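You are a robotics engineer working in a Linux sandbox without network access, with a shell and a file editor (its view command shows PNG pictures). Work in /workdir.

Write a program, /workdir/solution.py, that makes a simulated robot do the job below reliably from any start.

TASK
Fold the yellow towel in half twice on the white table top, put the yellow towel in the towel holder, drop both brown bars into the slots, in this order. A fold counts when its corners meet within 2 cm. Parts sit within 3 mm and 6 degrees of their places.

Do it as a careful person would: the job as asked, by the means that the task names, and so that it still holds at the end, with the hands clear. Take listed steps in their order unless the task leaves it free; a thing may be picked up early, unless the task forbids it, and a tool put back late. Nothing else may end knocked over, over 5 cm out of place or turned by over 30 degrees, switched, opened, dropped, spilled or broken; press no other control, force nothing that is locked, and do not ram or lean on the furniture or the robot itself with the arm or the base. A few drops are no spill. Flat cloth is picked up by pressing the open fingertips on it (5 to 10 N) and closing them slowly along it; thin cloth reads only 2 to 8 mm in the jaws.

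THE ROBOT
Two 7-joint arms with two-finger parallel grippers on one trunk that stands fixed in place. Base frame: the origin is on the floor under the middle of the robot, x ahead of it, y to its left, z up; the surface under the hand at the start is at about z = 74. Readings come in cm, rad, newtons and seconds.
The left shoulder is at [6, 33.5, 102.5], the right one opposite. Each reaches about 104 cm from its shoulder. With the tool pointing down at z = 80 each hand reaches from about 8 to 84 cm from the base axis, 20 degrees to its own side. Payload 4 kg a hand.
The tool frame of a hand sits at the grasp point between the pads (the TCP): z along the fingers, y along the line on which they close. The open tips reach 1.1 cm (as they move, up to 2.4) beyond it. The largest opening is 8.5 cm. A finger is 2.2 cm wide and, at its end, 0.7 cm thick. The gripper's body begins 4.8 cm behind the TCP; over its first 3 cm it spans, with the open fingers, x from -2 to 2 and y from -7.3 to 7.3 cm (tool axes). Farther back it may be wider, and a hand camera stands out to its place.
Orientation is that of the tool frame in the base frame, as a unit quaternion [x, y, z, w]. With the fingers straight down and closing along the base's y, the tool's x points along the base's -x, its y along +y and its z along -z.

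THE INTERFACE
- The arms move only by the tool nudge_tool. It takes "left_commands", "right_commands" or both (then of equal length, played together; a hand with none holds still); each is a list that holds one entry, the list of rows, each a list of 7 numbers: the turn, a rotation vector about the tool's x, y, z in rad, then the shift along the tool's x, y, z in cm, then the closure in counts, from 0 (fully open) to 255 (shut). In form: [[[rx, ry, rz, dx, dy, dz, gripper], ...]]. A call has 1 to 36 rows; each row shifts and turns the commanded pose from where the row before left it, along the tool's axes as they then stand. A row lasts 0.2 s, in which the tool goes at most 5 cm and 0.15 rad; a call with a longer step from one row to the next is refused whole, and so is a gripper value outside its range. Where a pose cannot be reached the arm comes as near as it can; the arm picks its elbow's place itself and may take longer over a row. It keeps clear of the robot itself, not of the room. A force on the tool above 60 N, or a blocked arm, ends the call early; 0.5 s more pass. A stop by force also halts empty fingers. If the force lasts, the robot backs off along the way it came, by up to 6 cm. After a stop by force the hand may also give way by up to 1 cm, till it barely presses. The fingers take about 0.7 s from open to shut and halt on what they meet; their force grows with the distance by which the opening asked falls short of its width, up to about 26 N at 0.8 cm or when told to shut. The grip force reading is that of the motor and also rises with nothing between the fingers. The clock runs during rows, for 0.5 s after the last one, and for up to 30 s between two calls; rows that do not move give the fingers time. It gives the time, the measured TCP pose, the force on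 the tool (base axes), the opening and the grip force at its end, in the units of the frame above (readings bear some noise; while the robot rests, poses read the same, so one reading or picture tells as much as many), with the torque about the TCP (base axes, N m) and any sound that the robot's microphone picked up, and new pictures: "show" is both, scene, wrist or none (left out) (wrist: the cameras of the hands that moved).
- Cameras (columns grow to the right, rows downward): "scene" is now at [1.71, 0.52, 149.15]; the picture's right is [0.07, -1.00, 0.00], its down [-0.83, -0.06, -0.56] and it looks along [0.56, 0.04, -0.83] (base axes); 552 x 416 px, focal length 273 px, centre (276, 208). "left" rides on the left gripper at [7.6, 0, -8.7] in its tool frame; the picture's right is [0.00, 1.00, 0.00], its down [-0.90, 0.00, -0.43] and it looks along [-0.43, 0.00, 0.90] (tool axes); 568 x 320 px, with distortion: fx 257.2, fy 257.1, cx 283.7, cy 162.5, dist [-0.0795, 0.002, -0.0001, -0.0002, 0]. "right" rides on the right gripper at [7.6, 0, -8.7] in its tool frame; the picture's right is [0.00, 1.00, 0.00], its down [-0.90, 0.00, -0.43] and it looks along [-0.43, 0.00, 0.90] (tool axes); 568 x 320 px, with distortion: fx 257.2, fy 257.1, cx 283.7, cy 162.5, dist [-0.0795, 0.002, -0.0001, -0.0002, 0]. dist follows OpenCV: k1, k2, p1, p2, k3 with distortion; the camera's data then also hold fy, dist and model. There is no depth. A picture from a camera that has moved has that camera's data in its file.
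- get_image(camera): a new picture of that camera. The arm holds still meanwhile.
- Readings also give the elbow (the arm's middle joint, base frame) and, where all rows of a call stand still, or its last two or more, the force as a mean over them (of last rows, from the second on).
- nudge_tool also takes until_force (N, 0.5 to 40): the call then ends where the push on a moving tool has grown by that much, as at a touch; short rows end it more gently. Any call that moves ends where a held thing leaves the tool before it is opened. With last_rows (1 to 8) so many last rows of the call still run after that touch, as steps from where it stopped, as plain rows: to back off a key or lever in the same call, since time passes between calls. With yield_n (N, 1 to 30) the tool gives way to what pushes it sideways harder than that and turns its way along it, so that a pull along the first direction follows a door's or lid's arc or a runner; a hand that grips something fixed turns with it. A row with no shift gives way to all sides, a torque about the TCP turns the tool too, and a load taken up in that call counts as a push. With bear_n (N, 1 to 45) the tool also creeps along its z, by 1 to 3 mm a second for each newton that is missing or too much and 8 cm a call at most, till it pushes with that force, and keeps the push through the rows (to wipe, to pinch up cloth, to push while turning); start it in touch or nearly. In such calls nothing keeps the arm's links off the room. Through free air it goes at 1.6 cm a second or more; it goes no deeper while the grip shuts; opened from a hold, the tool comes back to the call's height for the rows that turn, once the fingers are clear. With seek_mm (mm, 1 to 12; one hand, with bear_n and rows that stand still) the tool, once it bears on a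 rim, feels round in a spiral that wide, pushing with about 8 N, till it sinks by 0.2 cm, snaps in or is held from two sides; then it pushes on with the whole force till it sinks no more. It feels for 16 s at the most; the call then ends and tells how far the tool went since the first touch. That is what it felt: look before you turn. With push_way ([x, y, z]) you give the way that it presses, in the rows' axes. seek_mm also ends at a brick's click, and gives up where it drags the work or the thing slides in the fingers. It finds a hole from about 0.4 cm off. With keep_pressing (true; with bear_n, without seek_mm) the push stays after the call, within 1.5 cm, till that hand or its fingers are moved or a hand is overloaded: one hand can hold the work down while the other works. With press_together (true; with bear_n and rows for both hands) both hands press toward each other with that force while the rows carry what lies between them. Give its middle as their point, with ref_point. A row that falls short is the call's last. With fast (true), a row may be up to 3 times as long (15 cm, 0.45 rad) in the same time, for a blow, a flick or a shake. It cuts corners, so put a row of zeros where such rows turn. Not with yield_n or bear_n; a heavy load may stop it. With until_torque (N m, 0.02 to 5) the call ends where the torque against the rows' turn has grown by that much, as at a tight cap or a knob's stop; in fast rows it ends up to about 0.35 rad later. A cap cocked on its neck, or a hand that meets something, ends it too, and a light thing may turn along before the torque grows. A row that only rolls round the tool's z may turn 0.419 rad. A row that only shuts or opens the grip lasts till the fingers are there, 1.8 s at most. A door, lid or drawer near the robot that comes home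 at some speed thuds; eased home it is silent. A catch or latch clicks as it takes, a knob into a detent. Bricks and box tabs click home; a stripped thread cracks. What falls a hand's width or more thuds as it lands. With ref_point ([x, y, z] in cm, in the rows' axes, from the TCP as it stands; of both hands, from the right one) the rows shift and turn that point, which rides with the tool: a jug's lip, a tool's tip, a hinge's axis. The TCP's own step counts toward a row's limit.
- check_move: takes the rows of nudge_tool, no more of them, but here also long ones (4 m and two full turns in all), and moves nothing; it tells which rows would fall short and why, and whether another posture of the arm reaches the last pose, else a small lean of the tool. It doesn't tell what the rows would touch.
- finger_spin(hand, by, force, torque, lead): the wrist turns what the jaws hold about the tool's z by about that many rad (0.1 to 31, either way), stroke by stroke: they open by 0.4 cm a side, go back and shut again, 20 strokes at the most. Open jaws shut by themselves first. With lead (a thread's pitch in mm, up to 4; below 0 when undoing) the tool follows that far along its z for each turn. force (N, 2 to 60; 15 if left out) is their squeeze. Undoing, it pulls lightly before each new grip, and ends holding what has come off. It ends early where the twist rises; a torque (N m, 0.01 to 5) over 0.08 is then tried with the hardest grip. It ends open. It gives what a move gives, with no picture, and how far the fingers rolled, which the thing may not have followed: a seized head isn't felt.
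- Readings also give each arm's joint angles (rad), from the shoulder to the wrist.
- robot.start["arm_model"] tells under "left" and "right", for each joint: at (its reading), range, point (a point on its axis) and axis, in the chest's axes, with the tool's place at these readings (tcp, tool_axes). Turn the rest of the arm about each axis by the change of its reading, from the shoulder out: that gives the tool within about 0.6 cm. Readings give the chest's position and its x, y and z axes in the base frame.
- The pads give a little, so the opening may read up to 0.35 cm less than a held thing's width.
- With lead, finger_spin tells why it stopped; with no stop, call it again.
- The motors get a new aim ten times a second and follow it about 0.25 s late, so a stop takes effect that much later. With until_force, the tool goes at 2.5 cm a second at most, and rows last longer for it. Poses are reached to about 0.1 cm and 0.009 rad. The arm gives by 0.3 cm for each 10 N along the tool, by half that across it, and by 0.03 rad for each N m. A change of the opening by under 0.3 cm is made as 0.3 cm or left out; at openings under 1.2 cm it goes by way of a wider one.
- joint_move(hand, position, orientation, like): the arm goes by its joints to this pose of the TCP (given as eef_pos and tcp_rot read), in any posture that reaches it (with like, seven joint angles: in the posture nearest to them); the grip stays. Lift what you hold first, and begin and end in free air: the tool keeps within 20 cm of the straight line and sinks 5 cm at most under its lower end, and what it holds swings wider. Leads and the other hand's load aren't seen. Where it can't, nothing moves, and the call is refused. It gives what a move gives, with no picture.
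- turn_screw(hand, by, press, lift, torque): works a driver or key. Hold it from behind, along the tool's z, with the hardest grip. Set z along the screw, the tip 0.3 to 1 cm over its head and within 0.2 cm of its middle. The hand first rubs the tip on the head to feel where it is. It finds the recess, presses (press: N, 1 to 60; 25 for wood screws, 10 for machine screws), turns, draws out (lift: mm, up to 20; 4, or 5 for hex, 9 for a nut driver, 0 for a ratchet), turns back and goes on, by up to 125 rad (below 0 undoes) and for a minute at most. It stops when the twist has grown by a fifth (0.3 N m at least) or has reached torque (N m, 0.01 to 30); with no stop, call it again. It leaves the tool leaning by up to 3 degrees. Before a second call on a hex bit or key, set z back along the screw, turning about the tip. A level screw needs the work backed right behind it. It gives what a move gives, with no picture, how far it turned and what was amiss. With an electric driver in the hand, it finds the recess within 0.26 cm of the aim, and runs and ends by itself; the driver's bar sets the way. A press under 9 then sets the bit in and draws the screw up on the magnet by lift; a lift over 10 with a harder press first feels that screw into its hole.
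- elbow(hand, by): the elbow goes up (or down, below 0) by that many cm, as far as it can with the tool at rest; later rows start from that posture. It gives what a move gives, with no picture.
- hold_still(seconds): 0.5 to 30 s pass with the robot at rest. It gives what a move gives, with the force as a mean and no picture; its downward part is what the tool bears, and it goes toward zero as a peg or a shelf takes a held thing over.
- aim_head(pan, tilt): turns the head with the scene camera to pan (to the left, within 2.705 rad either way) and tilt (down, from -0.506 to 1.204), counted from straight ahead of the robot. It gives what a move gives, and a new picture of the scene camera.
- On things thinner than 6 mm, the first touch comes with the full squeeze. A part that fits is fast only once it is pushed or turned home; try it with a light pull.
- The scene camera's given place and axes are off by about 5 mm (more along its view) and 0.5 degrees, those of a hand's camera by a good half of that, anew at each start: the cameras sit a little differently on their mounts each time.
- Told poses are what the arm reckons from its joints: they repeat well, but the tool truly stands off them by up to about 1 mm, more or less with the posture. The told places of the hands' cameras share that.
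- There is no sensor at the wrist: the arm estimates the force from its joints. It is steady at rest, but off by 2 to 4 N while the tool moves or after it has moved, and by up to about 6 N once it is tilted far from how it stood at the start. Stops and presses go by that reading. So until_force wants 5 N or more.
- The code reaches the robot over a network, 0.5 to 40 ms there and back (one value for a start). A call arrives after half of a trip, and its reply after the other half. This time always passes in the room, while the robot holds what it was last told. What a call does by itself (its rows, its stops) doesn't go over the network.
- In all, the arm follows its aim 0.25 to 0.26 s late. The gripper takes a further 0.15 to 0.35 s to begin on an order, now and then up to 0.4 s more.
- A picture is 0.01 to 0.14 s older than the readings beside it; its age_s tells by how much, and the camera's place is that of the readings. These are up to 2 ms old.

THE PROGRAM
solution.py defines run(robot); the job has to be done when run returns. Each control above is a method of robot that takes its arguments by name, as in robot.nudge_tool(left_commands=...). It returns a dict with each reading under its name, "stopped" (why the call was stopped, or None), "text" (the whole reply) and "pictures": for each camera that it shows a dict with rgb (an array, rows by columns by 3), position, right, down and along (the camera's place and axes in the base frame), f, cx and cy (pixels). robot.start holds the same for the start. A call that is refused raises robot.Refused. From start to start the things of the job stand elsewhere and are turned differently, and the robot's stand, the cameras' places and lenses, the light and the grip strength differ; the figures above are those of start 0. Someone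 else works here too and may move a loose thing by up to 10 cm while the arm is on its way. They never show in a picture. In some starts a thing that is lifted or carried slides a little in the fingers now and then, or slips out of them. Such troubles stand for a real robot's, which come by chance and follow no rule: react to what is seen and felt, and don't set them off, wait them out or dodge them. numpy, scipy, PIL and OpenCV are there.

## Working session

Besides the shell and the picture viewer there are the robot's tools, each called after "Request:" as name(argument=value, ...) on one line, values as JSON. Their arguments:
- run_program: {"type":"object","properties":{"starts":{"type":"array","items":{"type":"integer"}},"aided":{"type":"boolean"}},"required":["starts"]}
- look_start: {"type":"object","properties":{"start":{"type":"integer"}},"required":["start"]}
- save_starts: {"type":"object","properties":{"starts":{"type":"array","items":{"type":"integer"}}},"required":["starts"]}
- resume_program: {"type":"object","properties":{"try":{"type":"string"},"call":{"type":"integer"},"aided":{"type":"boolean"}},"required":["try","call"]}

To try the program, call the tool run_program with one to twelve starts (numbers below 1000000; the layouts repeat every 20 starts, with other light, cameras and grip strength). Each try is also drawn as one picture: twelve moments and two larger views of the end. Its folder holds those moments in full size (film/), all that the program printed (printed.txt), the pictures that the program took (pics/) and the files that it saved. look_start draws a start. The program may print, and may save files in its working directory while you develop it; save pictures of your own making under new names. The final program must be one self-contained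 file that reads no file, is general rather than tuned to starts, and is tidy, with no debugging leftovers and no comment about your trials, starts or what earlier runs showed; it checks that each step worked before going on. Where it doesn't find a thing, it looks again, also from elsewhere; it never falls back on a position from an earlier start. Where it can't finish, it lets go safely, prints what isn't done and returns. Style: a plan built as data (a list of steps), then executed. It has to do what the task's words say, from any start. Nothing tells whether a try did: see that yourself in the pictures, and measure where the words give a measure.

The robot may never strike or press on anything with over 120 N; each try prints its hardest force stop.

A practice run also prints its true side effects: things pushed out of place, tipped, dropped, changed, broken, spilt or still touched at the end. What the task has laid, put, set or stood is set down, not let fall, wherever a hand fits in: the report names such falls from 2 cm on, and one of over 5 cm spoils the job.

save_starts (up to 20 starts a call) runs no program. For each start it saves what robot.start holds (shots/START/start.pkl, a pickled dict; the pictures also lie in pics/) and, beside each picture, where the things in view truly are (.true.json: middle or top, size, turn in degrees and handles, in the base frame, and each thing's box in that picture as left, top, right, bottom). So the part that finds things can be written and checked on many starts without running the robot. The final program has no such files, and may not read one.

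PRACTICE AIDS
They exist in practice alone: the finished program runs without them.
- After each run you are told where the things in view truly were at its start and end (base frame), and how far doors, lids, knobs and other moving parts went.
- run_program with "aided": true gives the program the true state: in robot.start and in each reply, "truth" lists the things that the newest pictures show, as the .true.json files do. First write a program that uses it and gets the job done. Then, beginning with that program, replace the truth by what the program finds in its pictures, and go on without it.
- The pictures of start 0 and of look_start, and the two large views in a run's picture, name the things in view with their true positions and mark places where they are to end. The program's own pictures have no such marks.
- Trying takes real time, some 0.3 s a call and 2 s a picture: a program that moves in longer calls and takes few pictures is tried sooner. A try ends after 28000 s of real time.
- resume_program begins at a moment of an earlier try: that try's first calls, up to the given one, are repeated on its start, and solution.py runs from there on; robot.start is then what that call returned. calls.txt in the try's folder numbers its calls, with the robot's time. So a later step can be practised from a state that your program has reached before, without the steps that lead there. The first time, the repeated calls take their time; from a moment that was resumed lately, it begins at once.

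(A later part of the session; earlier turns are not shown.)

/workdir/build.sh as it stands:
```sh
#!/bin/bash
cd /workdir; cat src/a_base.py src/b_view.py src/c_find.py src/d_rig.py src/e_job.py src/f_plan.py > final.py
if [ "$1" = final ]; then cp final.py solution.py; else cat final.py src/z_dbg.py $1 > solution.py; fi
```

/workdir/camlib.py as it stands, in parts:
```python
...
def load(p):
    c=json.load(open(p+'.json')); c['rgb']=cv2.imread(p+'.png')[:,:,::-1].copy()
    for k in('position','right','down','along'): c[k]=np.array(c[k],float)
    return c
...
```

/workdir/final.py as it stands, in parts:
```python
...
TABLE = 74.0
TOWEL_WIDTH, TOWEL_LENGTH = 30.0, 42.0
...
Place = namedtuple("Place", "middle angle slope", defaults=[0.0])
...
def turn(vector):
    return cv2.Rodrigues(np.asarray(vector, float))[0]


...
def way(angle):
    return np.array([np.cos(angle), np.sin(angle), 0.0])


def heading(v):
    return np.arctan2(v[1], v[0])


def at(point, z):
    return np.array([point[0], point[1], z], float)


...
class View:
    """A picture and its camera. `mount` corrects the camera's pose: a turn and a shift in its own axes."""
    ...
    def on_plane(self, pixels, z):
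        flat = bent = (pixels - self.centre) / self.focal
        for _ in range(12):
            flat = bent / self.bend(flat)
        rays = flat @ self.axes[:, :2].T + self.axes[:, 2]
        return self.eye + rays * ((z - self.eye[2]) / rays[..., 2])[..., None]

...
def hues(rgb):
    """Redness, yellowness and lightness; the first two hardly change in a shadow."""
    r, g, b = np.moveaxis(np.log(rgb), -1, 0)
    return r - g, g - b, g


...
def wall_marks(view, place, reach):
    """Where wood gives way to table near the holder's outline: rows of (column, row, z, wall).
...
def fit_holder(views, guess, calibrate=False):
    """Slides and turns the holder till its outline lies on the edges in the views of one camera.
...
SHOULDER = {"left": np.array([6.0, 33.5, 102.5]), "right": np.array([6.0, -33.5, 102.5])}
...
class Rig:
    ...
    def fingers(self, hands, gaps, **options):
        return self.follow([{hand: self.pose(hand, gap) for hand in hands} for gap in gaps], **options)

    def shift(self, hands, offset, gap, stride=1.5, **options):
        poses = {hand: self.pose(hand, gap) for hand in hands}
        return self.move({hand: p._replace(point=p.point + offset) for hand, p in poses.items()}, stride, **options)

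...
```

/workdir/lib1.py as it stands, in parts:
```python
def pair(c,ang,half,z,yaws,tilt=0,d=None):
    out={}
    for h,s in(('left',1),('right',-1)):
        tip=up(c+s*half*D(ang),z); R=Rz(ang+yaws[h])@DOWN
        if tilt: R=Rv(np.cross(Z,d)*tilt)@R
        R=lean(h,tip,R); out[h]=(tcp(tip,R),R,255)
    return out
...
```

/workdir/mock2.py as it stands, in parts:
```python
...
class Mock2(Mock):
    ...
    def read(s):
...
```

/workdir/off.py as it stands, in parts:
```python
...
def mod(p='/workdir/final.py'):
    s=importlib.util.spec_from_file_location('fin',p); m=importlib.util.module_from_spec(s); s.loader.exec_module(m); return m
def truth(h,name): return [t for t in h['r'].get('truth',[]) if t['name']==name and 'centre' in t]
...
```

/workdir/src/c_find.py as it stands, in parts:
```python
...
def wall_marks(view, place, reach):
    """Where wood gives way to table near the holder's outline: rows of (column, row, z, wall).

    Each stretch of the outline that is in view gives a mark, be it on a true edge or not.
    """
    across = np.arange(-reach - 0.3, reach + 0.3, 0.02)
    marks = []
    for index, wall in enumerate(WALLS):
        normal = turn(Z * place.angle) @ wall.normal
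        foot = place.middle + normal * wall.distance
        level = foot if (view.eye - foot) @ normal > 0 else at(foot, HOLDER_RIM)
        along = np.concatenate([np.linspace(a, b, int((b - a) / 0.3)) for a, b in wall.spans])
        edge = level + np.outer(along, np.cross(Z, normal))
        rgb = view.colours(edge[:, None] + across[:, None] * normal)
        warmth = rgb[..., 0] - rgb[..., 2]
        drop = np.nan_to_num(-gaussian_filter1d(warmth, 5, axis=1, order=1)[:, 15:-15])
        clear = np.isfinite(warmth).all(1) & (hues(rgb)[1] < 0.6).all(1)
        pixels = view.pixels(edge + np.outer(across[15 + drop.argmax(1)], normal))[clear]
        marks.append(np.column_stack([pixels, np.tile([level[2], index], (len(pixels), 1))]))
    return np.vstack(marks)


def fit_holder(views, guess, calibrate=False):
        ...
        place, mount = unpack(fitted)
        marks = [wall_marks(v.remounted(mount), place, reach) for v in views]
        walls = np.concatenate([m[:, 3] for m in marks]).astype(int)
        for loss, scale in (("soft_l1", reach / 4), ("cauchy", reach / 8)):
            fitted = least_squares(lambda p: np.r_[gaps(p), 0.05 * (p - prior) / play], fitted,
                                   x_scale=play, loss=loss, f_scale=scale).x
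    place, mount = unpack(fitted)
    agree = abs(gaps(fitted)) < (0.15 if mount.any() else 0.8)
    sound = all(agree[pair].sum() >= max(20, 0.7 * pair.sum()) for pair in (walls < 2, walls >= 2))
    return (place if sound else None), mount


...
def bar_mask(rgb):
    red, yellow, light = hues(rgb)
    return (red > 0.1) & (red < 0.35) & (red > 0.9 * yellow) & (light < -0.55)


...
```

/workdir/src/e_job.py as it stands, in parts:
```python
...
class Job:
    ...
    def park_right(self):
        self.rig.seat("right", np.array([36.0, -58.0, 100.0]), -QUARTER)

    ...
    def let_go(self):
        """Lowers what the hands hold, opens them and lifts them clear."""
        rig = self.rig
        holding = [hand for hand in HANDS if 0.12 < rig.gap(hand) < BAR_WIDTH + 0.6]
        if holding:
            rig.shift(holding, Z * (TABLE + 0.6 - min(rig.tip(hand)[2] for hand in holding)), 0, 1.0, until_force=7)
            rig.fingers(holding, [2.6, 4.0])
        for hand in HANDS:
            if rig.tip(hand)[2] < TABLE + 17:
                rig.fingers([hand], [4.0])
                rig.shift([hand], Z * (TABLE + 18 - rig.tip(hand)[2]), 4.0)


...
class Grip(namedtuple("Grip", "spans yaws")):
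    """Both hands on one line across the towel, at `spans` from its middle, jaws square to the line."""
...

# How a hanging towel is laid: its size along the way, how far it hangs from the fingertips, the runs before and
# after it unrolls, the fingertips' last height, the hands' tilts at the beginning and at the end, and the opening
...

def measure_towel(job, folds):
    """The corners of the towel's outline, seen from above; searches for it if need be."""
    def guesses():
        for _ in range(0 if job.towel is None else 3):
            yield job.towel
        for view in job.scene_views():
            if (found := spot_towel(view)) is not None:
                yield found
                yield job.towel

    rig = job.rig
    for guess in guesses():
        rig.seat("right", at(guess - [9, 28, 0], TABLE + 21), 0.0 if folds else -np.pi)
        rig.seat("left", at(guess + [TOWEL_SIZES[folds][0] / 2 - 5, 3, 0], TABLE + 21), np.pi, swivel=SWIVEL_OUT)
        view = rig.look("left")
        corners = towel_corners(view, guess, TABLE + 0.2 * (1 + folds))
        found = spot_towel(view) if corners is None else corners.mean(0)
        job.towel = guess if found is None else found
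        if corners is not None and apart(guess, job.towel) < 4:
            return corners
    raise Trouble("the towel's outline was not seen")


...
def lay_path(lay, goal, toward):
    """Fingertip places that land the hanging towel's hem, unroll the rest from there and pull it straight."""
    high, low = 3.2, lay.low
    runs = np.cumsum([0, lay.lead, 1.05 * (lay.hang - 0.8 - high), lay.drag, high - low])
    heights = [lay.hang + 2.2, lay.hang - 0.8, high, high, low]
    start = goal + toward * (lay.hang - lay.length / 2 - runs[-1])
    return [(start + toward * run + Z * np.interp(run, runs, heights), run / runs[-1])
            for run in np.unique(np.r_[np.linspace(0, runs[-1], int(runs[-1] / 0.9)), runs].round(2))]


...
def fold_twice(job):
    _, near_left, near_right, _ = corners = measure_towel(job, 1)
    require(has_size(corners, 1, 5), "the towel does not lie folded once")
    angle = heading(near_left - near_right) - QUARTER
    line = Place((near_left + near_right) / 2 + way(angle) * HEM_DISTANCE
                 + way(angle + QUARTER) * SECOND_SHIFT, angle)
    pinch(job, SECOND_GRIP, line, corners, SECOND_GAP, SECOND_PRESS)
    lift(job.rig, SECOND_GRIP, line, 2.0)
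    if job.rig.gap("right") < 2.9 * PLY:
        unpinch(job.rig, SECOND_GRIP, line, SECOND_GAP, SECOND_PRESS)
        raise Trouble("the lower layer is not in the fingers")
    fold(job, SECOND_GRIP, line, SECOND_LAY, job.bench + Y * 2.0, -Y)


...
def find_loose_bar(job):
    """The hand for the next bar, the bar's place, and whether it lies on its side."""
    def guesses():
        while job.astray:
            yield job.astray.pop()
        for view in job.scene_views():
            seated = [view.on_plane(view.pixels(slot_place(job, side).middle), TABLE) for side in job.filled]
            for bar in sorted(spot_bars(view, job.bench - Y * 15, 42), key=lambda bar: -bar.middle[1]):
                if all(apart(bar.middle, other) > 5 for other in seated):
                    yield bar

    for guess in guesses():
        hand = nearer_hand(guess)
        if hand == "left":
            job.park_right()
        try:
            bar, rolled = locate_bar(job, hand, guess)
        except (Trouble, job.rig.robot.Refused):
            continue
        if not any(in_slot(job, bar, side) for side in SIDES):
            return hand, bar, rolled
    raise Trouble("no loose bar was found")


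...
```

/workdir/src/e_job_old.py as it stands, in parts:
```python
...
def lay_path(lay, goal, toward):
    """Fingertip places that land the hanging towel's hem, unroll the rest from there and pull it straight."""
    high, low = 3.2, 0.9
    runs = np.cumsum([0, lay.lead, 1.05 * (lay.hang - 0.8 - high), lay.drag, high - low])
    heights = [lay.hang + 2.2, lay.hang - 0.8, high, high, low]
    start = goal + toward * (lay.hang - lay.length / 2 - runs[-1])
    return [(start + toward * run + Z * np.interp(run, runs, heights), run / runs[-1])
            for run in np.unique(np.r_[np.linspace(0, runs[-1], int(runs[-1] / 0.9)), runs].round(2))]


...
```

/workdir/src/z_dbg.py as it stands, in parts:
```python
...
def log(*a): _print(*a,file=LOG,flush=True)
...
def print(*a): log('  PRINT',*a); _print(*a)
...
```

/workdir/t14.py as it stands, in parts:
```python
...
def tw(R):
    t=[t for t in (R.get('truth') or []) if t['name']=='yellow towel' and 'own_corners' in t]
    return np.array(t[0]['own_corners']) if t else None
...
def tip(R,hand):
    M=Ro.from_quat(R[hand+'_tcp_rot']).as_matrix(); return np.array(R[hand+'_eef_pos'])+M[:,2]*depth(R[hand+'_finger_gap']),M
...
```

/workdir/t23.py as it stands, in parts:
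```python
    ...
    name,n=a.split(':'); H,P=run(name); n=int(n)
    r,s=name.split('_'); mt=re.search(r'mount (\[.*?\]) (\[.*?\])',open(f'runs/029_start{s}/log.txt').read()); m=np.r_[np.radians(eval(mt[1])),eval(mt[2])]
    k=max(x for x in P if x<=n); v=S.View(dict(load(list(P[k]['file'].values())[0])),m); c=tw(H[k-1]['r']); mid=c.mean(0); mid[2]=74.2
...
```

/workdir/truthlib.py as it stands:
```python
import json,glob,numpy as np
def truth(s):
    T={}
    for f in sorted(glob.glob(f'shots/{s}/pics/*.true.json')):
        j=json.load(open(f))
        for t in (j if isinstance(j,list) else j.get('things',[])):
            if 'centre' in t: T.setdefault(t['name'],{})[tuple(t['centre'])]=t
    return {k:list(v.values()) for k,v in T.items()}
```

View /workdir/v/a.png

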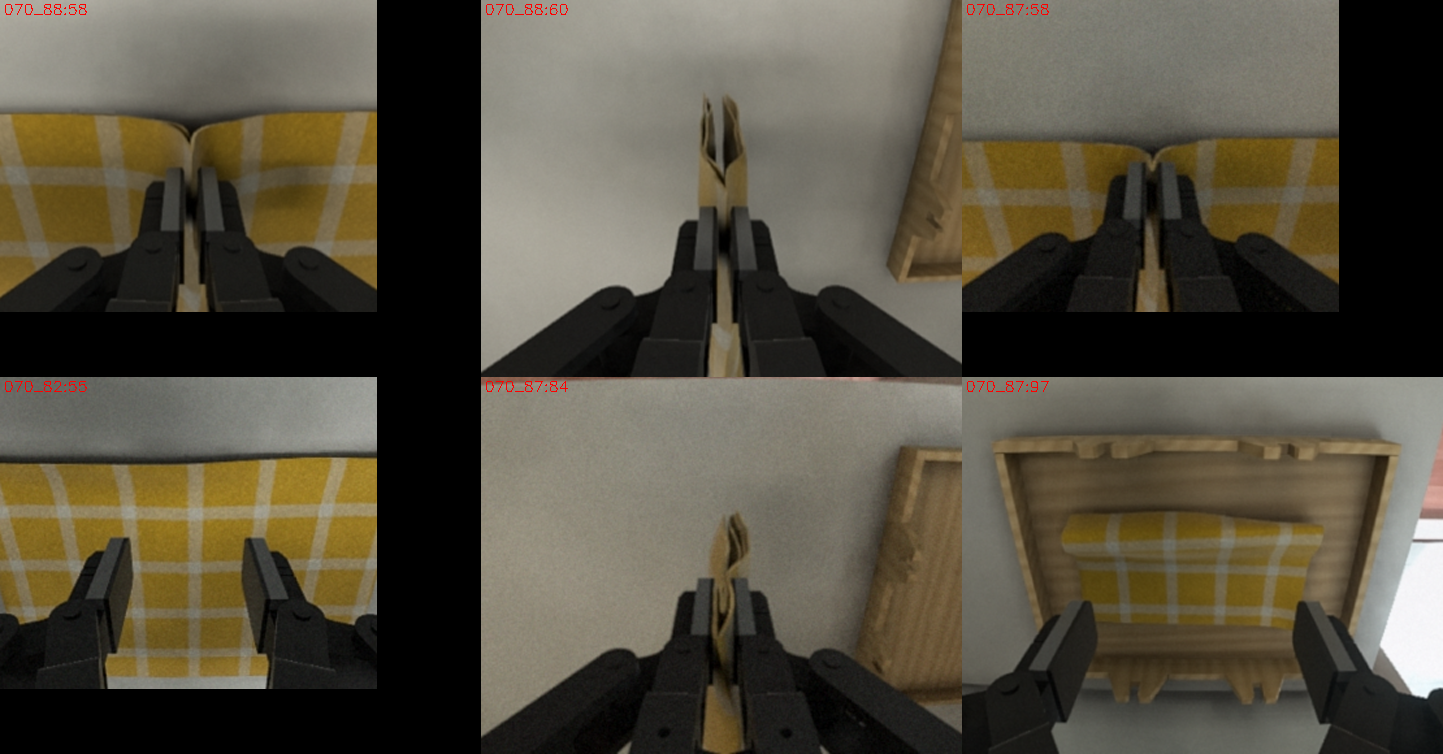

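```bash
cd /workdir && cat > t28.py <<'E'
import sys,pickle,glob,numpy as np
from t14 import tw,tip
def f(v): return '['+' '.join('%.1f'%x for x in v)+']'
for run in sys.argv[1:]:
  for d in sorted(glob.glob(f'runs/{run}_start*'),key=lambda d:int(d.split('start')[1])):
    H=pickle.load(open(d+'/hist.pkl','rb')); last=None; out=[]
    for h in H:
        if 'right_eef_pos' in h['r']: last=h['r']
        c=tw(h['r'])
        if h['pic'] and c is not None and c[:,2].min()>76.5 and last['right_finger_gap']<1.3 and ('again' in h['tag'] or 'put' in h['tag']):
            p,M=tip(last,'right'); out.append('%s dz %s dy %s'%('F2' if 'again' in h['tag'] else 'T',f(p[2]-c[:,2]),f(c[:,1]-p[1])))
    print(d[-2:],' | '.join(out))
E
python3 t28.py 070
```

```text
80 F2 dz [13.4 13.1 13.4 13.3] dy [0.1 -1.5 -1.2 -0.3] | T dz [7.1 7.3 7.1 7.2] dy [1.6 0.8 1.2 1.4] | T dz [6.3 7.2 6.8 6.7] dy [2.5 1.8 2.0 2.4]
81 F2 dz [13.3 13.3 13.4 13.4] dy [0.6 -1.1 -0.8 0.3] | T dz [7.2 7.5 7.4 7.3] dy [1.8 1.2 1.4 1.6] | T dz [6.4 7.6 6.9 6.7] dy [2.1 1.2 1.3 1.9]
82 F2 dz [13.3 13.2 13.3 13.2] dy [0.3 -0.9 -0.7 -0.0] | T dz [7.1 7.4 7.3 7.2] dy [1.9 0.4 0.5 1.0] | T dz [5.9 7.3 6.6 6.1] dy [3.3 1.9 2.4 2.8]
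83 F2 dz [13.3 13.4 13.4 13.5] dy [0.9 -1.6 -1.5 0.5] | T dz [7.1 7.7 7.4 7.4] dy [1.1 0.5 0.6 0.8] | T dz [6.4 7.7 7.1 6.7] dy [2.8 1.1 1.9 2.5]
84 F2 dz [11.6 13.3 13.4 13.8] dy [0.6 -0.9 -0.7 0.0] | T dz [5.7 7.3 7.4 7.4] dy [1.9 0.3 0.6 1.9] | T dz [4.9 6.8 6.9 6.9] dy [3.1 2.3 2.4 2.8]
85 F2 dz [11.4 13.3 13.4 13.6] dy [-0.1 -1.2 -1.0 -0.2] | T dz [7.1 8.1 8.8 8.9] dy [1.2 0.9 1.2 1.4] | T dz [6.4 8.1 8.6 8.4] dy [2.2 1.5 1.9 2.4]
86 F2 dz [13.1 13.1 13.3 13.2] dy [1.2 -1.0 -0.9 0.7] | T dz [7.2 7.4 7.2 7.3] dy [1.3 0.3 0.7 1.0] | T dz [6.3 7.3 6.8 6.8] dy [2.6 1.3 1.7 2.3]
87 F2 dz [13.4 13.2 13.4 13.4] dy [1.8 -1.8 -1.6 1.4] | T dz [7.3 7.6 7.5 7.4] dy [0.9 0.2 0.6 0.7] | T dz [6.3 7.5 7.0 6.7] dy [2.1 1.5 1.6 1.8]
88 F2 dz [13.2 13.3 13.3 13.2] dy [0.5 -1.1 -0.9 0.3] | T dz [7.2 7.3 7.2 7.2] dy [1.2 -0.1 0.0 1.0] | T dz [6.2 7.1 6.6 6.3] dy [2.5 0.8 1.3 2.3]
89 F2 dz [13.2 13.3 13.4 13.4] dy [0.9 -1.0 -0.5 0.6] | T dz [7.1 7.7 7.4 7.4] dy [1.1 0.1 0.7 1.0] | T dz [6.3 7.7 6.9 6.6] dy [2.7 0.9 2.0 2.4]
90 
91 F2 dz [11.6 13.5 13.4 13.6] dy [-0.4 -1.4 -1.1 -0.8] | T dz [5.6 7.4 7.4 7.3] dy [2.0 0.4 1.1 1.6] | T dz [4.6 7.4 7.0 6.7] dy [3.4 2.3 2.6 3.2]
```

```bash
cd /workdir && python3 - <<'E'
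s=open('src/e_job.py').read()
a=s.index("# How a hanging towel is laid"); b=s.index("def measure_towel")
s=s[:a]+'''# How a hanging towel is laid: its size along the way and how far it hangs from the fingertips; the fingertips'
# height at which the hem touches down; the runs to that height, along it, and after the towel has unrolled; the
# hands' tilts at the beginning and at the end; and the opening that lets go.
Lay = namedtuple("Lay", "length hang touch lead skim drag tilts_first tilts_last release")

TOWEL_SIZES = [(TOWEL_WIDTH, TOWEL_LENGTH), (TOWEL_LENGTH / 2, TOWEL_WIDTH), (TOWEL_LENGTH / 2, TOWEL_WIDTH / 2)]
PLY = 0.118     # of the towel, as the jaws read it
CLOSING_STEP = 0.6
HEM_DISTANCE = 10.75    # of the folded towel's middle

FIRST_GRIP = Grip((13.1, -13.7), (np.pi, -np.pi))
FIRST_GAP, FIRST_PRESS, FIRST_SHIFT = 4.2, 7, -0.1
FIRST_LAY = Lay(TOWEL_LENGTH / 2, 19.1, 18.3, 4.5, 0.0, 3.5, (0, 0), (10, 10), 3.8)

SECOND_GRIP = Grip((8.6, -9.55), (np.pi, 0.0))
SECOND_GAP, SECOND_PRESS, SECOND_SHIFT = 4.3, 10, 0.0
SECOND_LAY = Lay(TOWEL_WIDTH / 2, 13.1, 12.8, 2.0, 5.0, 3.0, (0, 0), (10, 25), 3.8)

CARRY_GRIP = Grip((8.6, -8.6), (np.pi, 0.0))
SPINE_INSET, SPINE_REACH, SPINE_PRESS, SPINE_ROWS = 8.1, 8.5, 14, 33
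HOLDER_LAY = Lay(TOWEL_WIDTH / 2, 7.5, 6.9, 1.6, 2.6, 1.7, (15, 38), (0, 20), 7.6)


'''+s[b:]
a=s.index("    high, low = 3.2, lay.low"); b=s.index("    start = goal + toward")
s=s[:a]+'''    high, low = 3.2, 0.9
    runs = np.cumsum([0, lay.lead, lay.skim, 1.05 * (lay.touch - high), lay.drag, high - low])
    heights = [lay.touch + 3, lay.touch, lay.touch, high, high, low]
'''+s[b:]
s=s.replace("job.bench + Y * 2.0, -Y","job.bench, -Y").replace("< 2.9 * PLY","< 2.5 * PLY")
open('src/e_job.py','w').write(s)
E
grep -l "holder is not where" runs/*/log.txt | head -20; cat t16.py; cat off.py pic.py
```

```text
runs/029_start22/log.txt
runs/029_start23/log.txt
runs/029_start25/log.txt
runs/029_start31/log.txt
from off import *
m=mod()
src=open('final.py').read()
for r in ['015_0','015_5','015_10','015_13','015_17','015_19','015_2','015_16']:
    H,P=run(r); k=[n for n in sorted(P) if 'left' in P[n]['file']][0]
    v=m.View(load(P[k]['file']['left'])); t=truth(P[k],'towel holder')[0]
    k0=sorted(P)[0]; g=m.spot_holder(m.View(load(P[k0]['file']['scene'])),(50,25),25)
    out={}
    import types
    real=m.least_squares
    def ls(f,x,**kw):
        res=real(f,x,**kw); out['r']=f(res.x)[:-3]; out['x']=res.x; return res
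    m.least_squares=ls; p,_=m.fit_holder([v],g); m.least_squares=real
    print(r,np.round(g.middle[:2]-t['centre'][:2],1),p is not None,np.round(out['x'][:2]-t['centre'][:2],2),len(out['r']),np.round(np.percentile(abs(out['r']),[30,50,70,90]),2))
import sys,numpy as np,cv2,json,importlib.util
from pic import pics
from camlib import load
def mod(p='/workdir/final.py'):
    s=importlib.util.spec_from_file_location('fin',p); m=importlib.util.module_from_spec(s); s.loader.exec_module(m); return m
def truth(h,name): return [t for t in h['r'].get('truth',[]) if t['name']==name and 'centre' in t]
def run(r):
    a,b=r.split('_'); return pics(f'{a}_start{b}')
import pickle,glob,sys
def pics(run):
    """call number -> {camera: path without extension}"""
    H=pickle.load(open(f'/workdir/runs/{run}/hist.pkl','rb')); out={}; F=sorted(set(f.split('/')[-1][:3] for f in glob.glob(f'/workdir/runs/{run}/pics/*.png')))
    W=[h for h in H if h['pic']]
    off=1 if "020"<run[:3] and not glob.glob(f"/workdir/runs/{run}/pics/000_scene.png") else 0
    for h,f in zip(W,F[1-off:]): h['file']={c:f'/workdir/runs/{run}/pics/{f}_{c}' for c in h['pic']}; out[h['n']]=h
    return H,out
```

```bash
cd /workdir && ./build.sh final && for s in 22 23 25 31; do echo == $s; sed -n '/set one bar/,$p' runs/029_start$s/log.txt | cut -c1-130 | head -24; done
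```

```text
== 22
#99 t=194 set one bar into its slots
 #108 bar right [15.1,-62.6,75.0] err [-0.13,-0.16,0.0] -0.2 slope 0 tilt 0 
 #127 bar left [7.0,-30.8,75.0] err [-0.08,0.18,0.0] -0.1 slope 0 tilt 0 
  PRINT set one bar into its slots: the holder is not where it was seen
   #140 STOP stopped in row 16 (left hand): the force on the tool changed by as much as was asked; the commanded pose now l
 #147 holder [-0.1,0.17] -0.09 -90.0 [39.0,35.5]
 #160 bar left [-0.0,-7.1,77.5] err [0.0,0.03,0.06] -0.5 slope -5 tilt 7 
 #168 bar left [-0.0,-7.1,77.5] err [0.01,-0.01,0.07] -0.5 slope -5 tilt 7 
 #187 bar left [7.0,-30.6,75.0] err [-0.04,0.14,0.0] 0.3 slope 0 tilt 0 
  PRINT set one bar into its slots: the bar is not in the fingers
 #197 holder [-0.08,0.14] -0.07 -90.0 [39.0,35.5]
 #207 bar left [15.0,-29.8,75.0] err [-0.03,0.18,0.0] -0.5 slope 0 tilt 0 
  PRINT set one bar into its slots: the holder is not where it was seen
   #220 STOP stopped in row 16 (left hand): the force on the tool changed by as much as was asked; the commanded pose now l
 #227 holder [-0.1,0.15] -0.05 -90.0 [39.0,35.5]
 #240 bar left [-0.0,-7.1,77.5] err [-0.03,0.09,0.01] -0.5 slope -5 tilt 7 
 #248 bar left [-0.0,-7.1,77.5] err [-0.04,0.07,0.05] -0.5 slope -5 tilt 7 
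   #256 STOP stopped in row 8 (left hand): the force on the tool changed by as much as was asked; the commanded pose now li
 #267 bar left [7.1,-30.5,75.0] err [-0.04,0.13,0.0] -0.2 slope 0 tilt 0 
  PRINT set one bar into its slots: the holder is not where it was seen
   #280 STOP stopped in row 15 (left hand): the force on the tool changed by as much as was asked; the commanded pose now l
 #287 holder [-0.11,0.15] -0.06 -90.0 [39.0,35.5]
 #300 bar left [-0.1,-7.1,77.5] err [0.02,0.07,0.06] -0.5 slope -5 tilt 7 
 #308 bar left [-0.1,-7.1,77.5] err [0.02,0.09,0.02] -0.5 slope -4 tilt 7 
== 23
#97 t=186 set one bar into its slots
 #106 bar right [1.6,-64.5,75.0] err [0.19,-0.2,0.0] -0.1 slope 0 tilt 0 
   #112 STOP stopped in row 7 (right hand): the held thing left the tool; the commanded pose is now the measured one
  PRINT set one bar into its slots: stopped in row 7 (right hand): the held thing left the tool; the commanded pose is now the mea
 #117 holder [0.01,0.09] 0.06 -90.0 [54.0,40.5]
 #133 bar right [1.0,-57.7,75.0] err [0.16,-0.24,0.0] -0.3 slope 0 tilt 0 
 #152 bar left [-1.5,-30.3,75.0] err [0.05,0.07,0.0] 0.3 slope 0 tilt 0 
  PRINT set one bar into its slots: the holder is not where it was seen
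   #165 STOP stopped in row 16 (left hand): the force on the tool changed by as much as was asked; the commanded pose now l
 #172 holder [-0.03,0.09] 0.18 -90.0 [54.0,40.5]
 #179 bar left [0.1,-7.0,77.5] err [-0.0,0.01,0.15] 0.1 slope -5 tilt 7 
 #187 bar left [0.1,-7.0,77.5] err [-0.01,0.02,0.09] 0.1 slope -4 tilt 7 
 #206 bar left [-1.5,-30.6,75.0] err [0.03,0.08,0.0] -0.3 slope 0 tilt 0 
   #211 STOP stopped in row 4 (left hand): the held thing left the tool; the commanded pose is now the measured one
  PRINT set one bar into its slots: stopped in row 4 (left hand): the held thing left the tool; the commanded pose is now the meas
 #217 holder [-0.03,0.08] 0.12 -90.0 [54.0,40.5]
 #227 bar left [-1.2,-30.6,75.0] err [0.03,0.13,0.0] -0.4 slope 0 tilt 0 
 #239 holder [0.0,0.08] 0.12 -90.0 [54.0,40.5]
   #242 STOP stopped in row 12 (left hand): the force on the tool changed by as much as was asked; the commanded pose now l
 #248 holder [-0.03,0.12] 0.10 -90.0 [54.0,40.5]
 #255 bar left [5.9,-0.1,79.0] err [0.03,0.11,0.03] 0.1 slope 1 tilt 0 
#255 t=383 set the other bar into its slots
 #270 bar right [-2.2,-72.6,75.0] err [0.19,-0.14,0.0] -0.5 slope 0 tilt 0 
 #289 bar left [-1.6,-30.2,75.0] err [0.02,0.07,0.0] -0.3 slope 0 tilt 0 
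== 25
#95 t=197 set one bar into its slots
 #104 bar right [-6.8,-61.0,75.0] err [-0.24,-0.21,0.0] -0.4 slope 0 tilt 0 
   #107 STOP stopped in row 6 (right hand): the force on the tool changed by as much as was asked; the commanded pose now l
  PRINT set one bar into its slots: the fingers met something
 #112 holder [0.02,0.19] 0.08 -90.0 [49.0,40.5]
 #122 bar right [0.3,-62.1,75.0] err [-0.17,-0.13,0.0] -0.5 slope 0 tilt 0 
 #141 bar left [1.1,-30.7,75.0] err [0.06,0.12,0.0] -0.2 slope 0 tilt 0 
   #146 STOP stopped in row 5 (left hand): the held thing left the tool; the commanded pose is now the measured one
  PRINT set one bar into its slots: stopped in row 5 (left hand): the held thing left the tool; the commanded pose is now the meas
 #152 holder [0.03,0.16] 0.06 -90.0 [49.0,40.5]
 #162 bar left [0.3,-30.8,75.0] err [0.07,0.22,0.0] -0.4 slope 0 tilt 0 
 #174 holder [0.04,0.18] 0.05 -90.0 [49.0,40.5]
 #183 holder [0.07,0.18] 0.09 -90.0 [49.0,40.5]
 #190 bar left [5.9,-0.2,79.0] err [0.07,0.2,0.21] -0.1 slope 0 tilt 0 
#190 t=317 set the other bar into its slots
 #205 bar right [5.0,-68.0,75.0] err [0.39,0.15,0.0] -0.1 slope 0 tilt 0 
   #211 STOP stopped in row 7 (right hand): the held thing left the tool; the commanded pose is now the measured one
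  PRINT set the other bar into its slots: stopped in row 7 (right hand): the held thing left the tool; the commanded pose is now t
 #219 holder [0.06,0.17] 0.01 -90.0 [49.0,40.5]
 #226 bar left [5.9,-0.2,79.0] err [0.07,0.18,0.13] -0.1 slope -0 tilt 0 
 #236 bar right [4.2,-60.5,75.0] err [0.33,0.24,0.0] -0.4 slope 0 tilt 0 
 #255 bar left [0.9,-31.0,75.0] err [0.05,0.14,0.0] -0.4 slope 0 tilt 0 
   #260 STOP stopped in row 6 (left hand): the held thing left the tool; the commanded pose is now the measured one
  PRINT set the other bar into its slots: stopped in row 6 (left hand): the held thing left the tool; the commanded pose is now th
== 31
#95 t=199 set one bar into its slots
 #104 bar right [8.5,-62.9,75.0] err [-0.08,-0.27,0.0] -0.6 slope 0 tilt 0 
 #123 bar left [-1.5,-30.6,75.0] err [-0.0,0.18,0.0] -0.4 slope 0 tilt 0 
  PRINT set one bar into its slots: the holder is not where it was seen
   #136 STOP stopped in row 16 (left hand): the force on the tool changed by as much as was asked; the commanded pose now l
 #143 holder [-0.1,0.19] 0.15 -90.0 [54.0,35.5]
 #156 bar left [0.0,-7.1,77.5] err [-0.04,-0.03,0.09] -0.2 slope -6 tilt 7 
 #164 bar left [0.0,-7.1,77.5] err [-0.02,-0.02,0.04] -0.2 slope -5 tilt 7 
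 #183 bar left [-1.4,-30.7,75.0] err [-0.08,0.17,0.0] -0.2 slope 0 tilt 0 
   #186 STOP stopped in row 7 (left hand): the force on the tool changed by as much as was asked; the commanded pose now li
  PRINT set one bar into its slots: the fingers met something
 #192 holder [-0.09,0.19] -0.03 -90.0 [54.0,35.5]
 #201 bar right [2.3,-37.4,75.0] err [-0.18,0.11,0.0] -0.5 slope 0 tilt 0 
 #220 bar left [-1.4,-30.7,75.0] err [-0.08,0.16,0.0] -0.2 slope 0 tilt 0 
  PRINT set one bar into its slots: the holder is not where it was seen
   #233 STOP stopped in row 16 (left hand): the force on the tool changed by as much as was asked; the commanded pose now l
 #240 holder [-0.1,0.18] 0.01 -90.0 [54.0,35.5]
 #253 bar left [0.1,-7.0,77.5] err [-0.09,0.07,0.02] -0.1 slope -5 tilt 7 
 #261 bar left [0.1,-7.0,77.5] err [-0.1,0.06,0.04] -0.1 slope -5 tilt 7 
 #280 bar left [-1.5,-30.7,75.0] err [0.01,0.17,0.0] 0.1 slope 0 tilt 0 
 #292 holder [-0.1,0.17] 0.00 -90.0 [54.0,35.5]
 #301 holder [-0.12,0.15] 0.02 -90.0 [54.0,35.5]
 #308 bar left [6.0,-0.1,79.0] err [-0.01,0.23,-0.01] 0.1 slope 0 tilt 0 
#308 t=476 set the other bar into its slots
```

```bash
cd /workdir && cat > t29.py <<'E'
# draw wall marks for line_up pictures
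from off import *
import re
m=mod(); ims=[]
for a in sys.argv[1:]:
    r,n=a.split(':'); H,P=run(r); k=max(x for x in P if x<=int(n) and 'left' in P[x]['file'])
    L=open('runs/%s_start%s/log.txt'%tuple(r.split('_'))).read(); mt=re.search(r'mount (\[.*?\]) (\[.*?\])',L); mount=np.r_[np.radians(eval(mt[1])),eval(mt[2])]
    v=m.View(load(P[k]['file']['left']),mount); t=truth(P[k],'towel holder')[0]
    g=m.Place(m.at(t['centre'],74),np.radians(t['yaw']+90)); marks=m.wall_marks(v,g,0.6); p,_=m.fit_holder([v],g)
    pts=v.on_plane(marks[:,:2],marks[:,2]); w=marks[:,3].astype(int); N=np.array([x.normal for x in m.WALLS]); D=np.array([x.distance for x in m.WALLS])
    gap=((pts-g.middle)@m.turn(m.Z*g.angle)*N[w]).sum(1)-D[w]
    print(r,k,None if p is None else np.round(p.middle-g.middle,2)[:2],[(int((w==i).sum()),int((abs(gap[w==i]-np.median(gap[w==i]))<0.15).sum())) if (w==i).any() else 0 for i in range(4)])
    im=cv2.resize(cv2.imread(P[k]['file']['left']+'.png'),None,fx=1.3,fy=1.3)
    for q,e in zip(marks,gap): cv2.circle(im,(int(q[0]*1.3),int(q[1]*1.3)),1,(0,200,0) if abs(e)<0.25 else (0,0,255),-1)
    cv2.putText(im,f'{r}:{k}',(3,14),0,0.5,(0,0,255),1); ims.append(im)
if len(ims)%2: ims.append(ims[0]*0)
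cv2.imwrite('v/a.png',np.vstack([np.hstack(ims[i:i+2]) for i in range(0,len(ims),2)]))
E
python3 t29.py 029_22:136 029_22:139 029_23:161 029_23:164 029_31:132 029_31:292
```

```text
029_22 136 None [(56, 56), (18, 18), (17, 16), 0]
029_22 139 [-0.11  0.17] [(67, 67), (66, 66), (6, 2), (47, 38)]
029_23 161 None [(55, 55), (35, 35), (15, 15), 0]
029_23 164 None [(67, 67), (62, 62), (6, 3), (47, 35)]
029_31 132 None [(57, 57), (34, 34), (16, 16), 0]
029_31 292 [-0.11  0.17] [(70, 70), (54, 54), (6, 3), (47, 38)]
```

View /workdir/v/a.png

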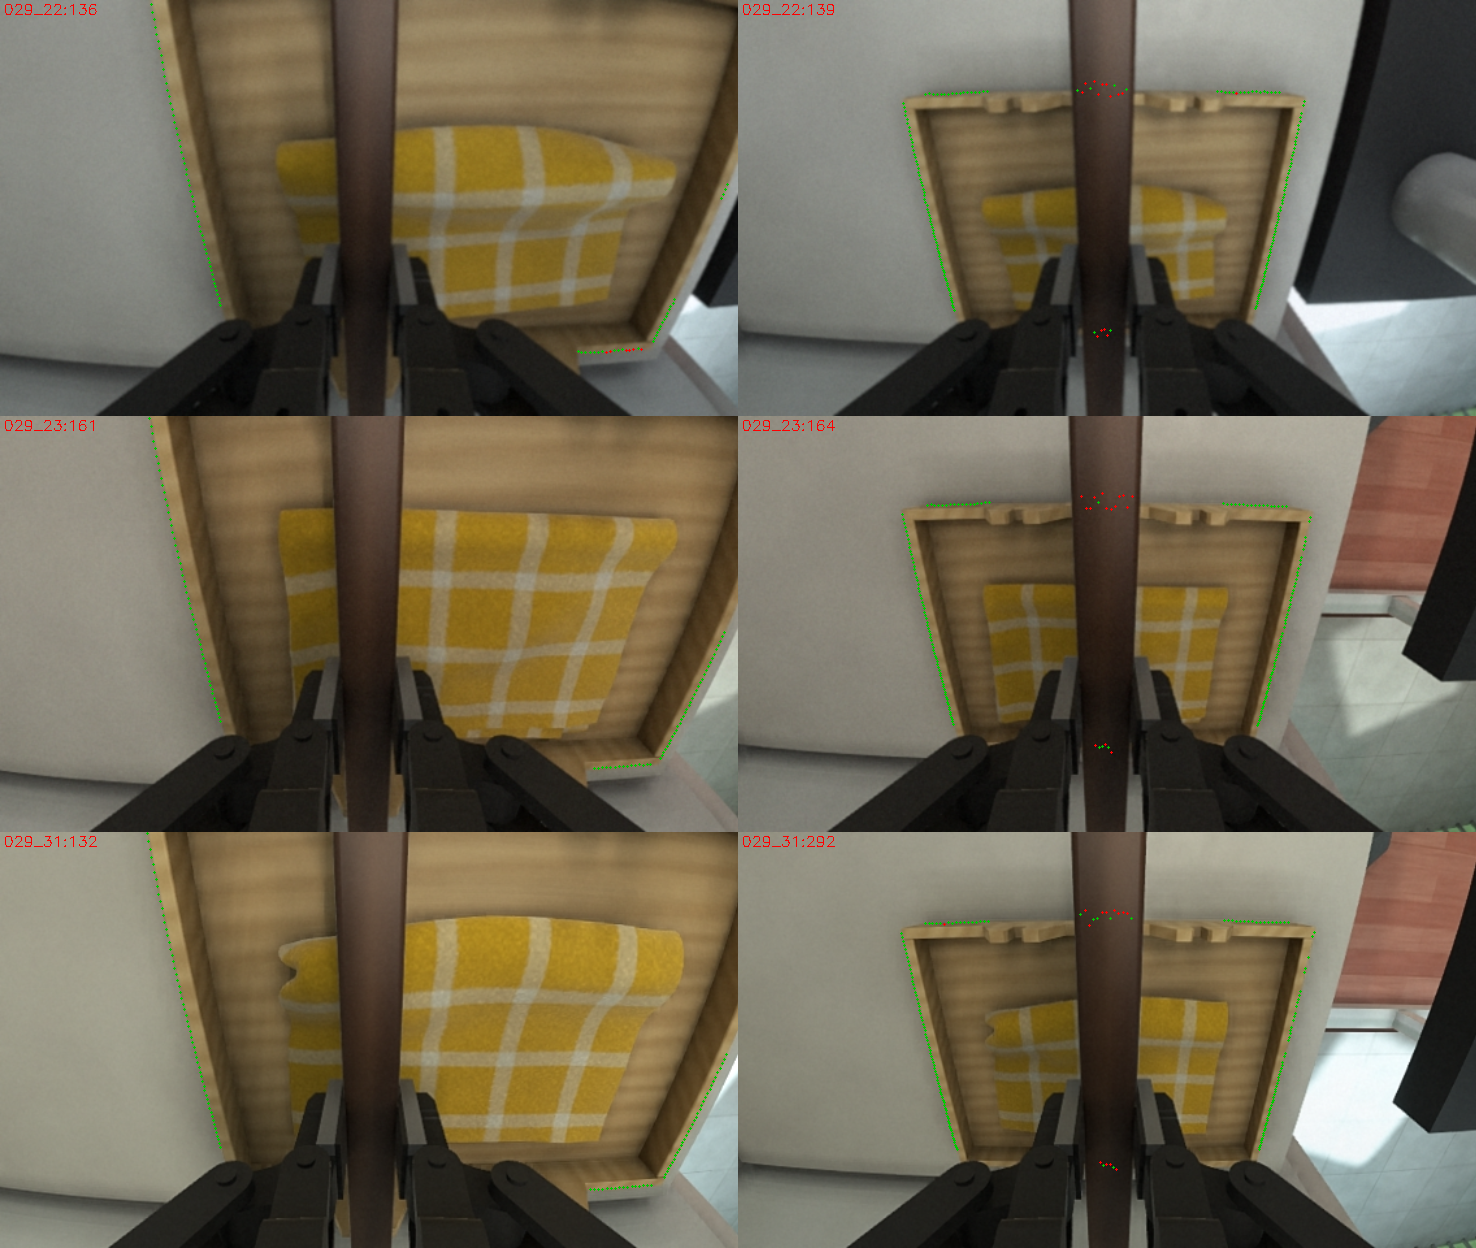

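```bash
cd /workdir && python3 - <<'E'
s=open('src/c_find.py').read()
s=s.replace("clear = np.isfinite(warmth).all(1) & (hues(rgb)[1] < 0.6).all(1)","clear = np.isfinite(warmth).all(1) & (hues(rgb)[1] < 0.6).all(1) & (bar_mask(rgb).mean(1) < 0.4)")
s=s.replace("max(20, 0.7 * pair.sum())","max(12, 0.7 * pair.sum())")
open('src/c_find.py','w').write(s)
s=open('src/e_job.py').read()
s=s.replace('''            if rig.tip(hand)[2] < TABLE + 17:
                rig.fingers([hand], [4.0])
                rig.shift([hand], Z * (TABLE + 18 - rig.tip(hand)[2]), 4.0)
''','''            if (rise := TABLE + 18 - rig.tip(hand)[2]) > 1:
                rig.fingers([hand], [4.0])
                rig.shift([hand], rise * (Z + 0.2 * way(heading(SHOULDER[hand] - rig.tip(hand)))), 4.0)
''')
s=s.replace('''        if hand == "left":
            job.park_right()
        try:''','''        (job.park_right if hand == "left" else job.park_left)()
        try:''')
open('src/e_job.py','w').write(s)
E
./build.sh final; python3 t29.py 029_22:136 029_22:139 029_23:161 029_23:164 029_31:132 029_31:292; sed -i 's/5\.8/7.3/' mock2.py; cat mock2.py | head -90
```

```text
029_22 136 [-0.12  0.27] [(56, 56), (18, 18), (17, 16), 0]
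029_22 139 [-0.11  0.17] [(67, 67), (66, 66), 0, (34, 34)]
029_23 161 [-0.05  0.06] [(55, 55), (35, 35), (15, 15), 0]
029_23 164 [-0.01  0.1 ] [(67, 67), (62, 62), 0, (34, 34)]
029_31 132 [-0.13  0.22] [(57, 57), (34, 34), (16, 16), 0]
029_31 292 [-0.11  0.17] [(70, 70), (54, 54), 0, (34, 34)]
"""kinematic mock with a flat-colour renderer"""
import pickle,sys,copy,numpy as np,cv2
from scipy.spatial.transform import Rotation as Rot
from mock import Mock
from truthlib import truth
from camlib import project
Z=np.array([0,0,1.])
def D(a): return np.array([np.cos(a),np.sin(a),0])
def box(c,a,sx,sy,z0,z1):
    u,v=D(a)*sx/2,D(a+np.pi/2)*sy/2; c=np.array([c[0],c[1],0]); q=[c+u+v,c-u+v,c-u-v,c+u-v]
    return [[p+Z*z1 for p in q]]+[[q[i]+Z*z0,q[i-1]+Z*z0,q[i-1]+Z*z1,q[i]+Z*z1] for i in range(4)]
class Mock2(Mock):
    def __init__(s,n):
        T=truth(n); s.H=[np.array(T['towel holder'][0]['centre']),0.]; s.tw=np.array(T['yellow towel'][0]['own_corners']); s.folds=0
        s.bars=[[np.array(b['centre']),np.radians(b['yaw'])] for b in T['holder bar']]; s.held={}; s.cloth=False; s.hooks=[]; s.calls=0
        super().__init__(n); s.cams=pickle.load(open(f'/workdir/shots/{n}/start.pkl','rb'))['pictures']; s.low=99
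    def tip(s,h): p,R,_=s.A[h].fk(s.q[h]); return p+2.4*R[:,2],R
    def read(s):
        s.calls+=1
        for f in s.hooks: f(s)
        r=super().read(); r['pictures']={}
        for h in s.A:
            t,R=s.tip(h)
            if h in s.held:
                k,o,da=s.held[h]; s.bars[k]=[t+R@o,np.arctan2(R[1,0],R[0,0])+da]
                if s.g[h]>2: del s.held[h]
            elif s.g[h]<1:
                for k,(c,a) in enumerate(s.bars):
                    l=R.T@(c-t)
                    if abs(l[0])<11 and abs(l[1])<1.2 and abs(l[2])<1.3: l[1]=0; s.held[h]=(k,l,0)
            if h in s.held: r[h+'_finger_gap']=1.7
        tl,tr=s.tip('left')[0],s.tip('right')[0]
        if max(s.g.values())<1 and not s.held and tl[2]<77: s.cloth=True
        if s.cloth and min(s.g.values())>1.5:
            s.cloth=False; s.folds+=1; u=(tl-tr)*[1,1,0]; u/=np.linalg.norm(u); d=np.cross(u,Z); m=(tl+tr)/2
            hang,L,W=[(19.1,21,29.5),(11.25,15,21),(7.3,15,21)][min(s.folds,3)-1]; c=m-d*(hang-L/2); c[2]=74.2+0.8*(s.folds>2)
            s.tw=np.array([c+a*u*W/2+b*d*L/2 for a,b in((1,1),(1,-1),(-1,-1),(-1,1))])
        for h in s.A:
            if h not in s.held and s.g[h]<1: r[h+'_finger_gap']=0.5*s.cloth
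        r['truth']=[dict(name='yellow towel',centre=s.tw.mean(0).tolist(),corners=s.tw.tolist(),own_corners=s.tw.tolist(),top_z=0),dict(name='towel holder',centre=s.H[0].tolist(),yaw=np.degrees(s.H[1]))]+[dict(name='holder bar',centre=c.tolist(),yaw=round(np.degrees(a),1),tilt=0) for c,a in s.bars]
        return r
    def get_image(s,camera):
        r=s.read(); c={k:(np.array(v,float) if k in('position','right','down','along') else v) for k,v in s.cams[camera].items()}
        if camera!='scene':
            p,R,_=s.A[camera].fk(s.q[camera]); c.update(position=p+R@[7.6,0,-8.7],right=R@[0,1,0],down=R@[-.9028,0,-.43],along=R@[-.43,0,.9028])
        im=np.full(c['rgb'].shape,170,np.uint8); H,a=s.H; F=[(f,(150,127,94)) for f in box(H,a,30.6,23.6,74,74.8)]
        if not s.cloth: F.append((list(s.tw),(188,154,55)))
        G=[]
        for k in(1,-1):
            G+=box(H+D(a)*14.9*k,a,.8,23.6,74,77)+box(H+D(a+np.pi/2)*11.4*k,a,30.6,.8,74,77)
            for x in(-7.1,-4.9,4.9,7.1): G+=box(H+D(a+np.pi/2)*11.4*k+D(a)*x,a,1.2,.8,77,80)
        F+=[(f,(150,127,94)) for f in G]
        for m,b in s.bars: F+=[(f,(80,61,53)) for f in box(m,b,21.6,1.8,m[2]-1,m[2]+1)+box(m,b,24.2,.8,m[2]-1,m[2]+1)]
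        for f,col in F:
            P=np.vstack([np.linspace(f[i-1],f[i],12) for i in range(4)]); d=P-c['position']; z=d@c['along']
            P=P[(z>1)&(np.linalg.norm(d,axis=1)<2.1*z)]
            if len(P)>2: cv2.fillPoly(im,[np.int32(np.round(project(c,P)*16))],col,cv2.LINE_8,4)
        c['rgb']=np.uint8(np.clip(cv2.GaussianBlur(im,(0,0),0.7)+np.random.normal(0,2,im.shape),0,255)); r['pictures']={camera:c}; return r
if __name__=='__main__':
    import solution as S
    for n in map(int,sys.argv[1:]):
        M=Mock2(n); out=[]; att=S.attempt
        def A(job,step):
            ok=att(job,step); w=M.worst
            if w['clear']<12 or w['ey']>M.H[0][1]+8 or w['lim']<0.15 or w['tilt']>40: out.append('%s[c%.0f ey%.0f %s:%.1f t%.0f]'%(step.action.__name__,w['clear'],w['ey']-M.H[0][1],w.get('joint'),w['lim'],w['tilt']))
            M.reset(); return ok
        S.attempt=A; S.run(M); S.attempt=att
        print(n,M.H[0][:2],'t',round(M.t),'calls',M.calls,[np.round(c-M.H[0],2).tolist() for c,a in M.bars],*out,flush=True)
```

```bash
cd /workdir && sed -i 's/(11.25,15,21)/(13.1,15,21)/' mock2.py && ./build.sh final && timeout 500 python3 mock2.py 0 7 2 2>&1 | cut -c1-200; ./build.sh ""
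```

```text
Done.
0 [59.  35.5] t 280 calls 208 [[6.03, -0.08, 2.39], [-5.99, -0.1, 2.39]] fold_once[c12 ey-4 r6:0.2 t18] fold_twice[c8 ey-2 l4:0.3 t25] stow_towel[c11 ey3 l6:0.5 t45]
Done.
7 [54.  25.5] t 279 calls 208 [[6.03, -0.05, 2.39], [-6.01, -0.02, 2.39]] fold_twice[c11 ey3 l4:0.4 t25]
Done.
2 [39.  35.5] t 280 calls 208 [[6.04, -0.09, 2.39], [-6.0, -0.06, 2.39]] fold_twice[c11 ey1 r4:0.4 t25] slot_bar[c21 ey0 l4:0.1 t7]
```

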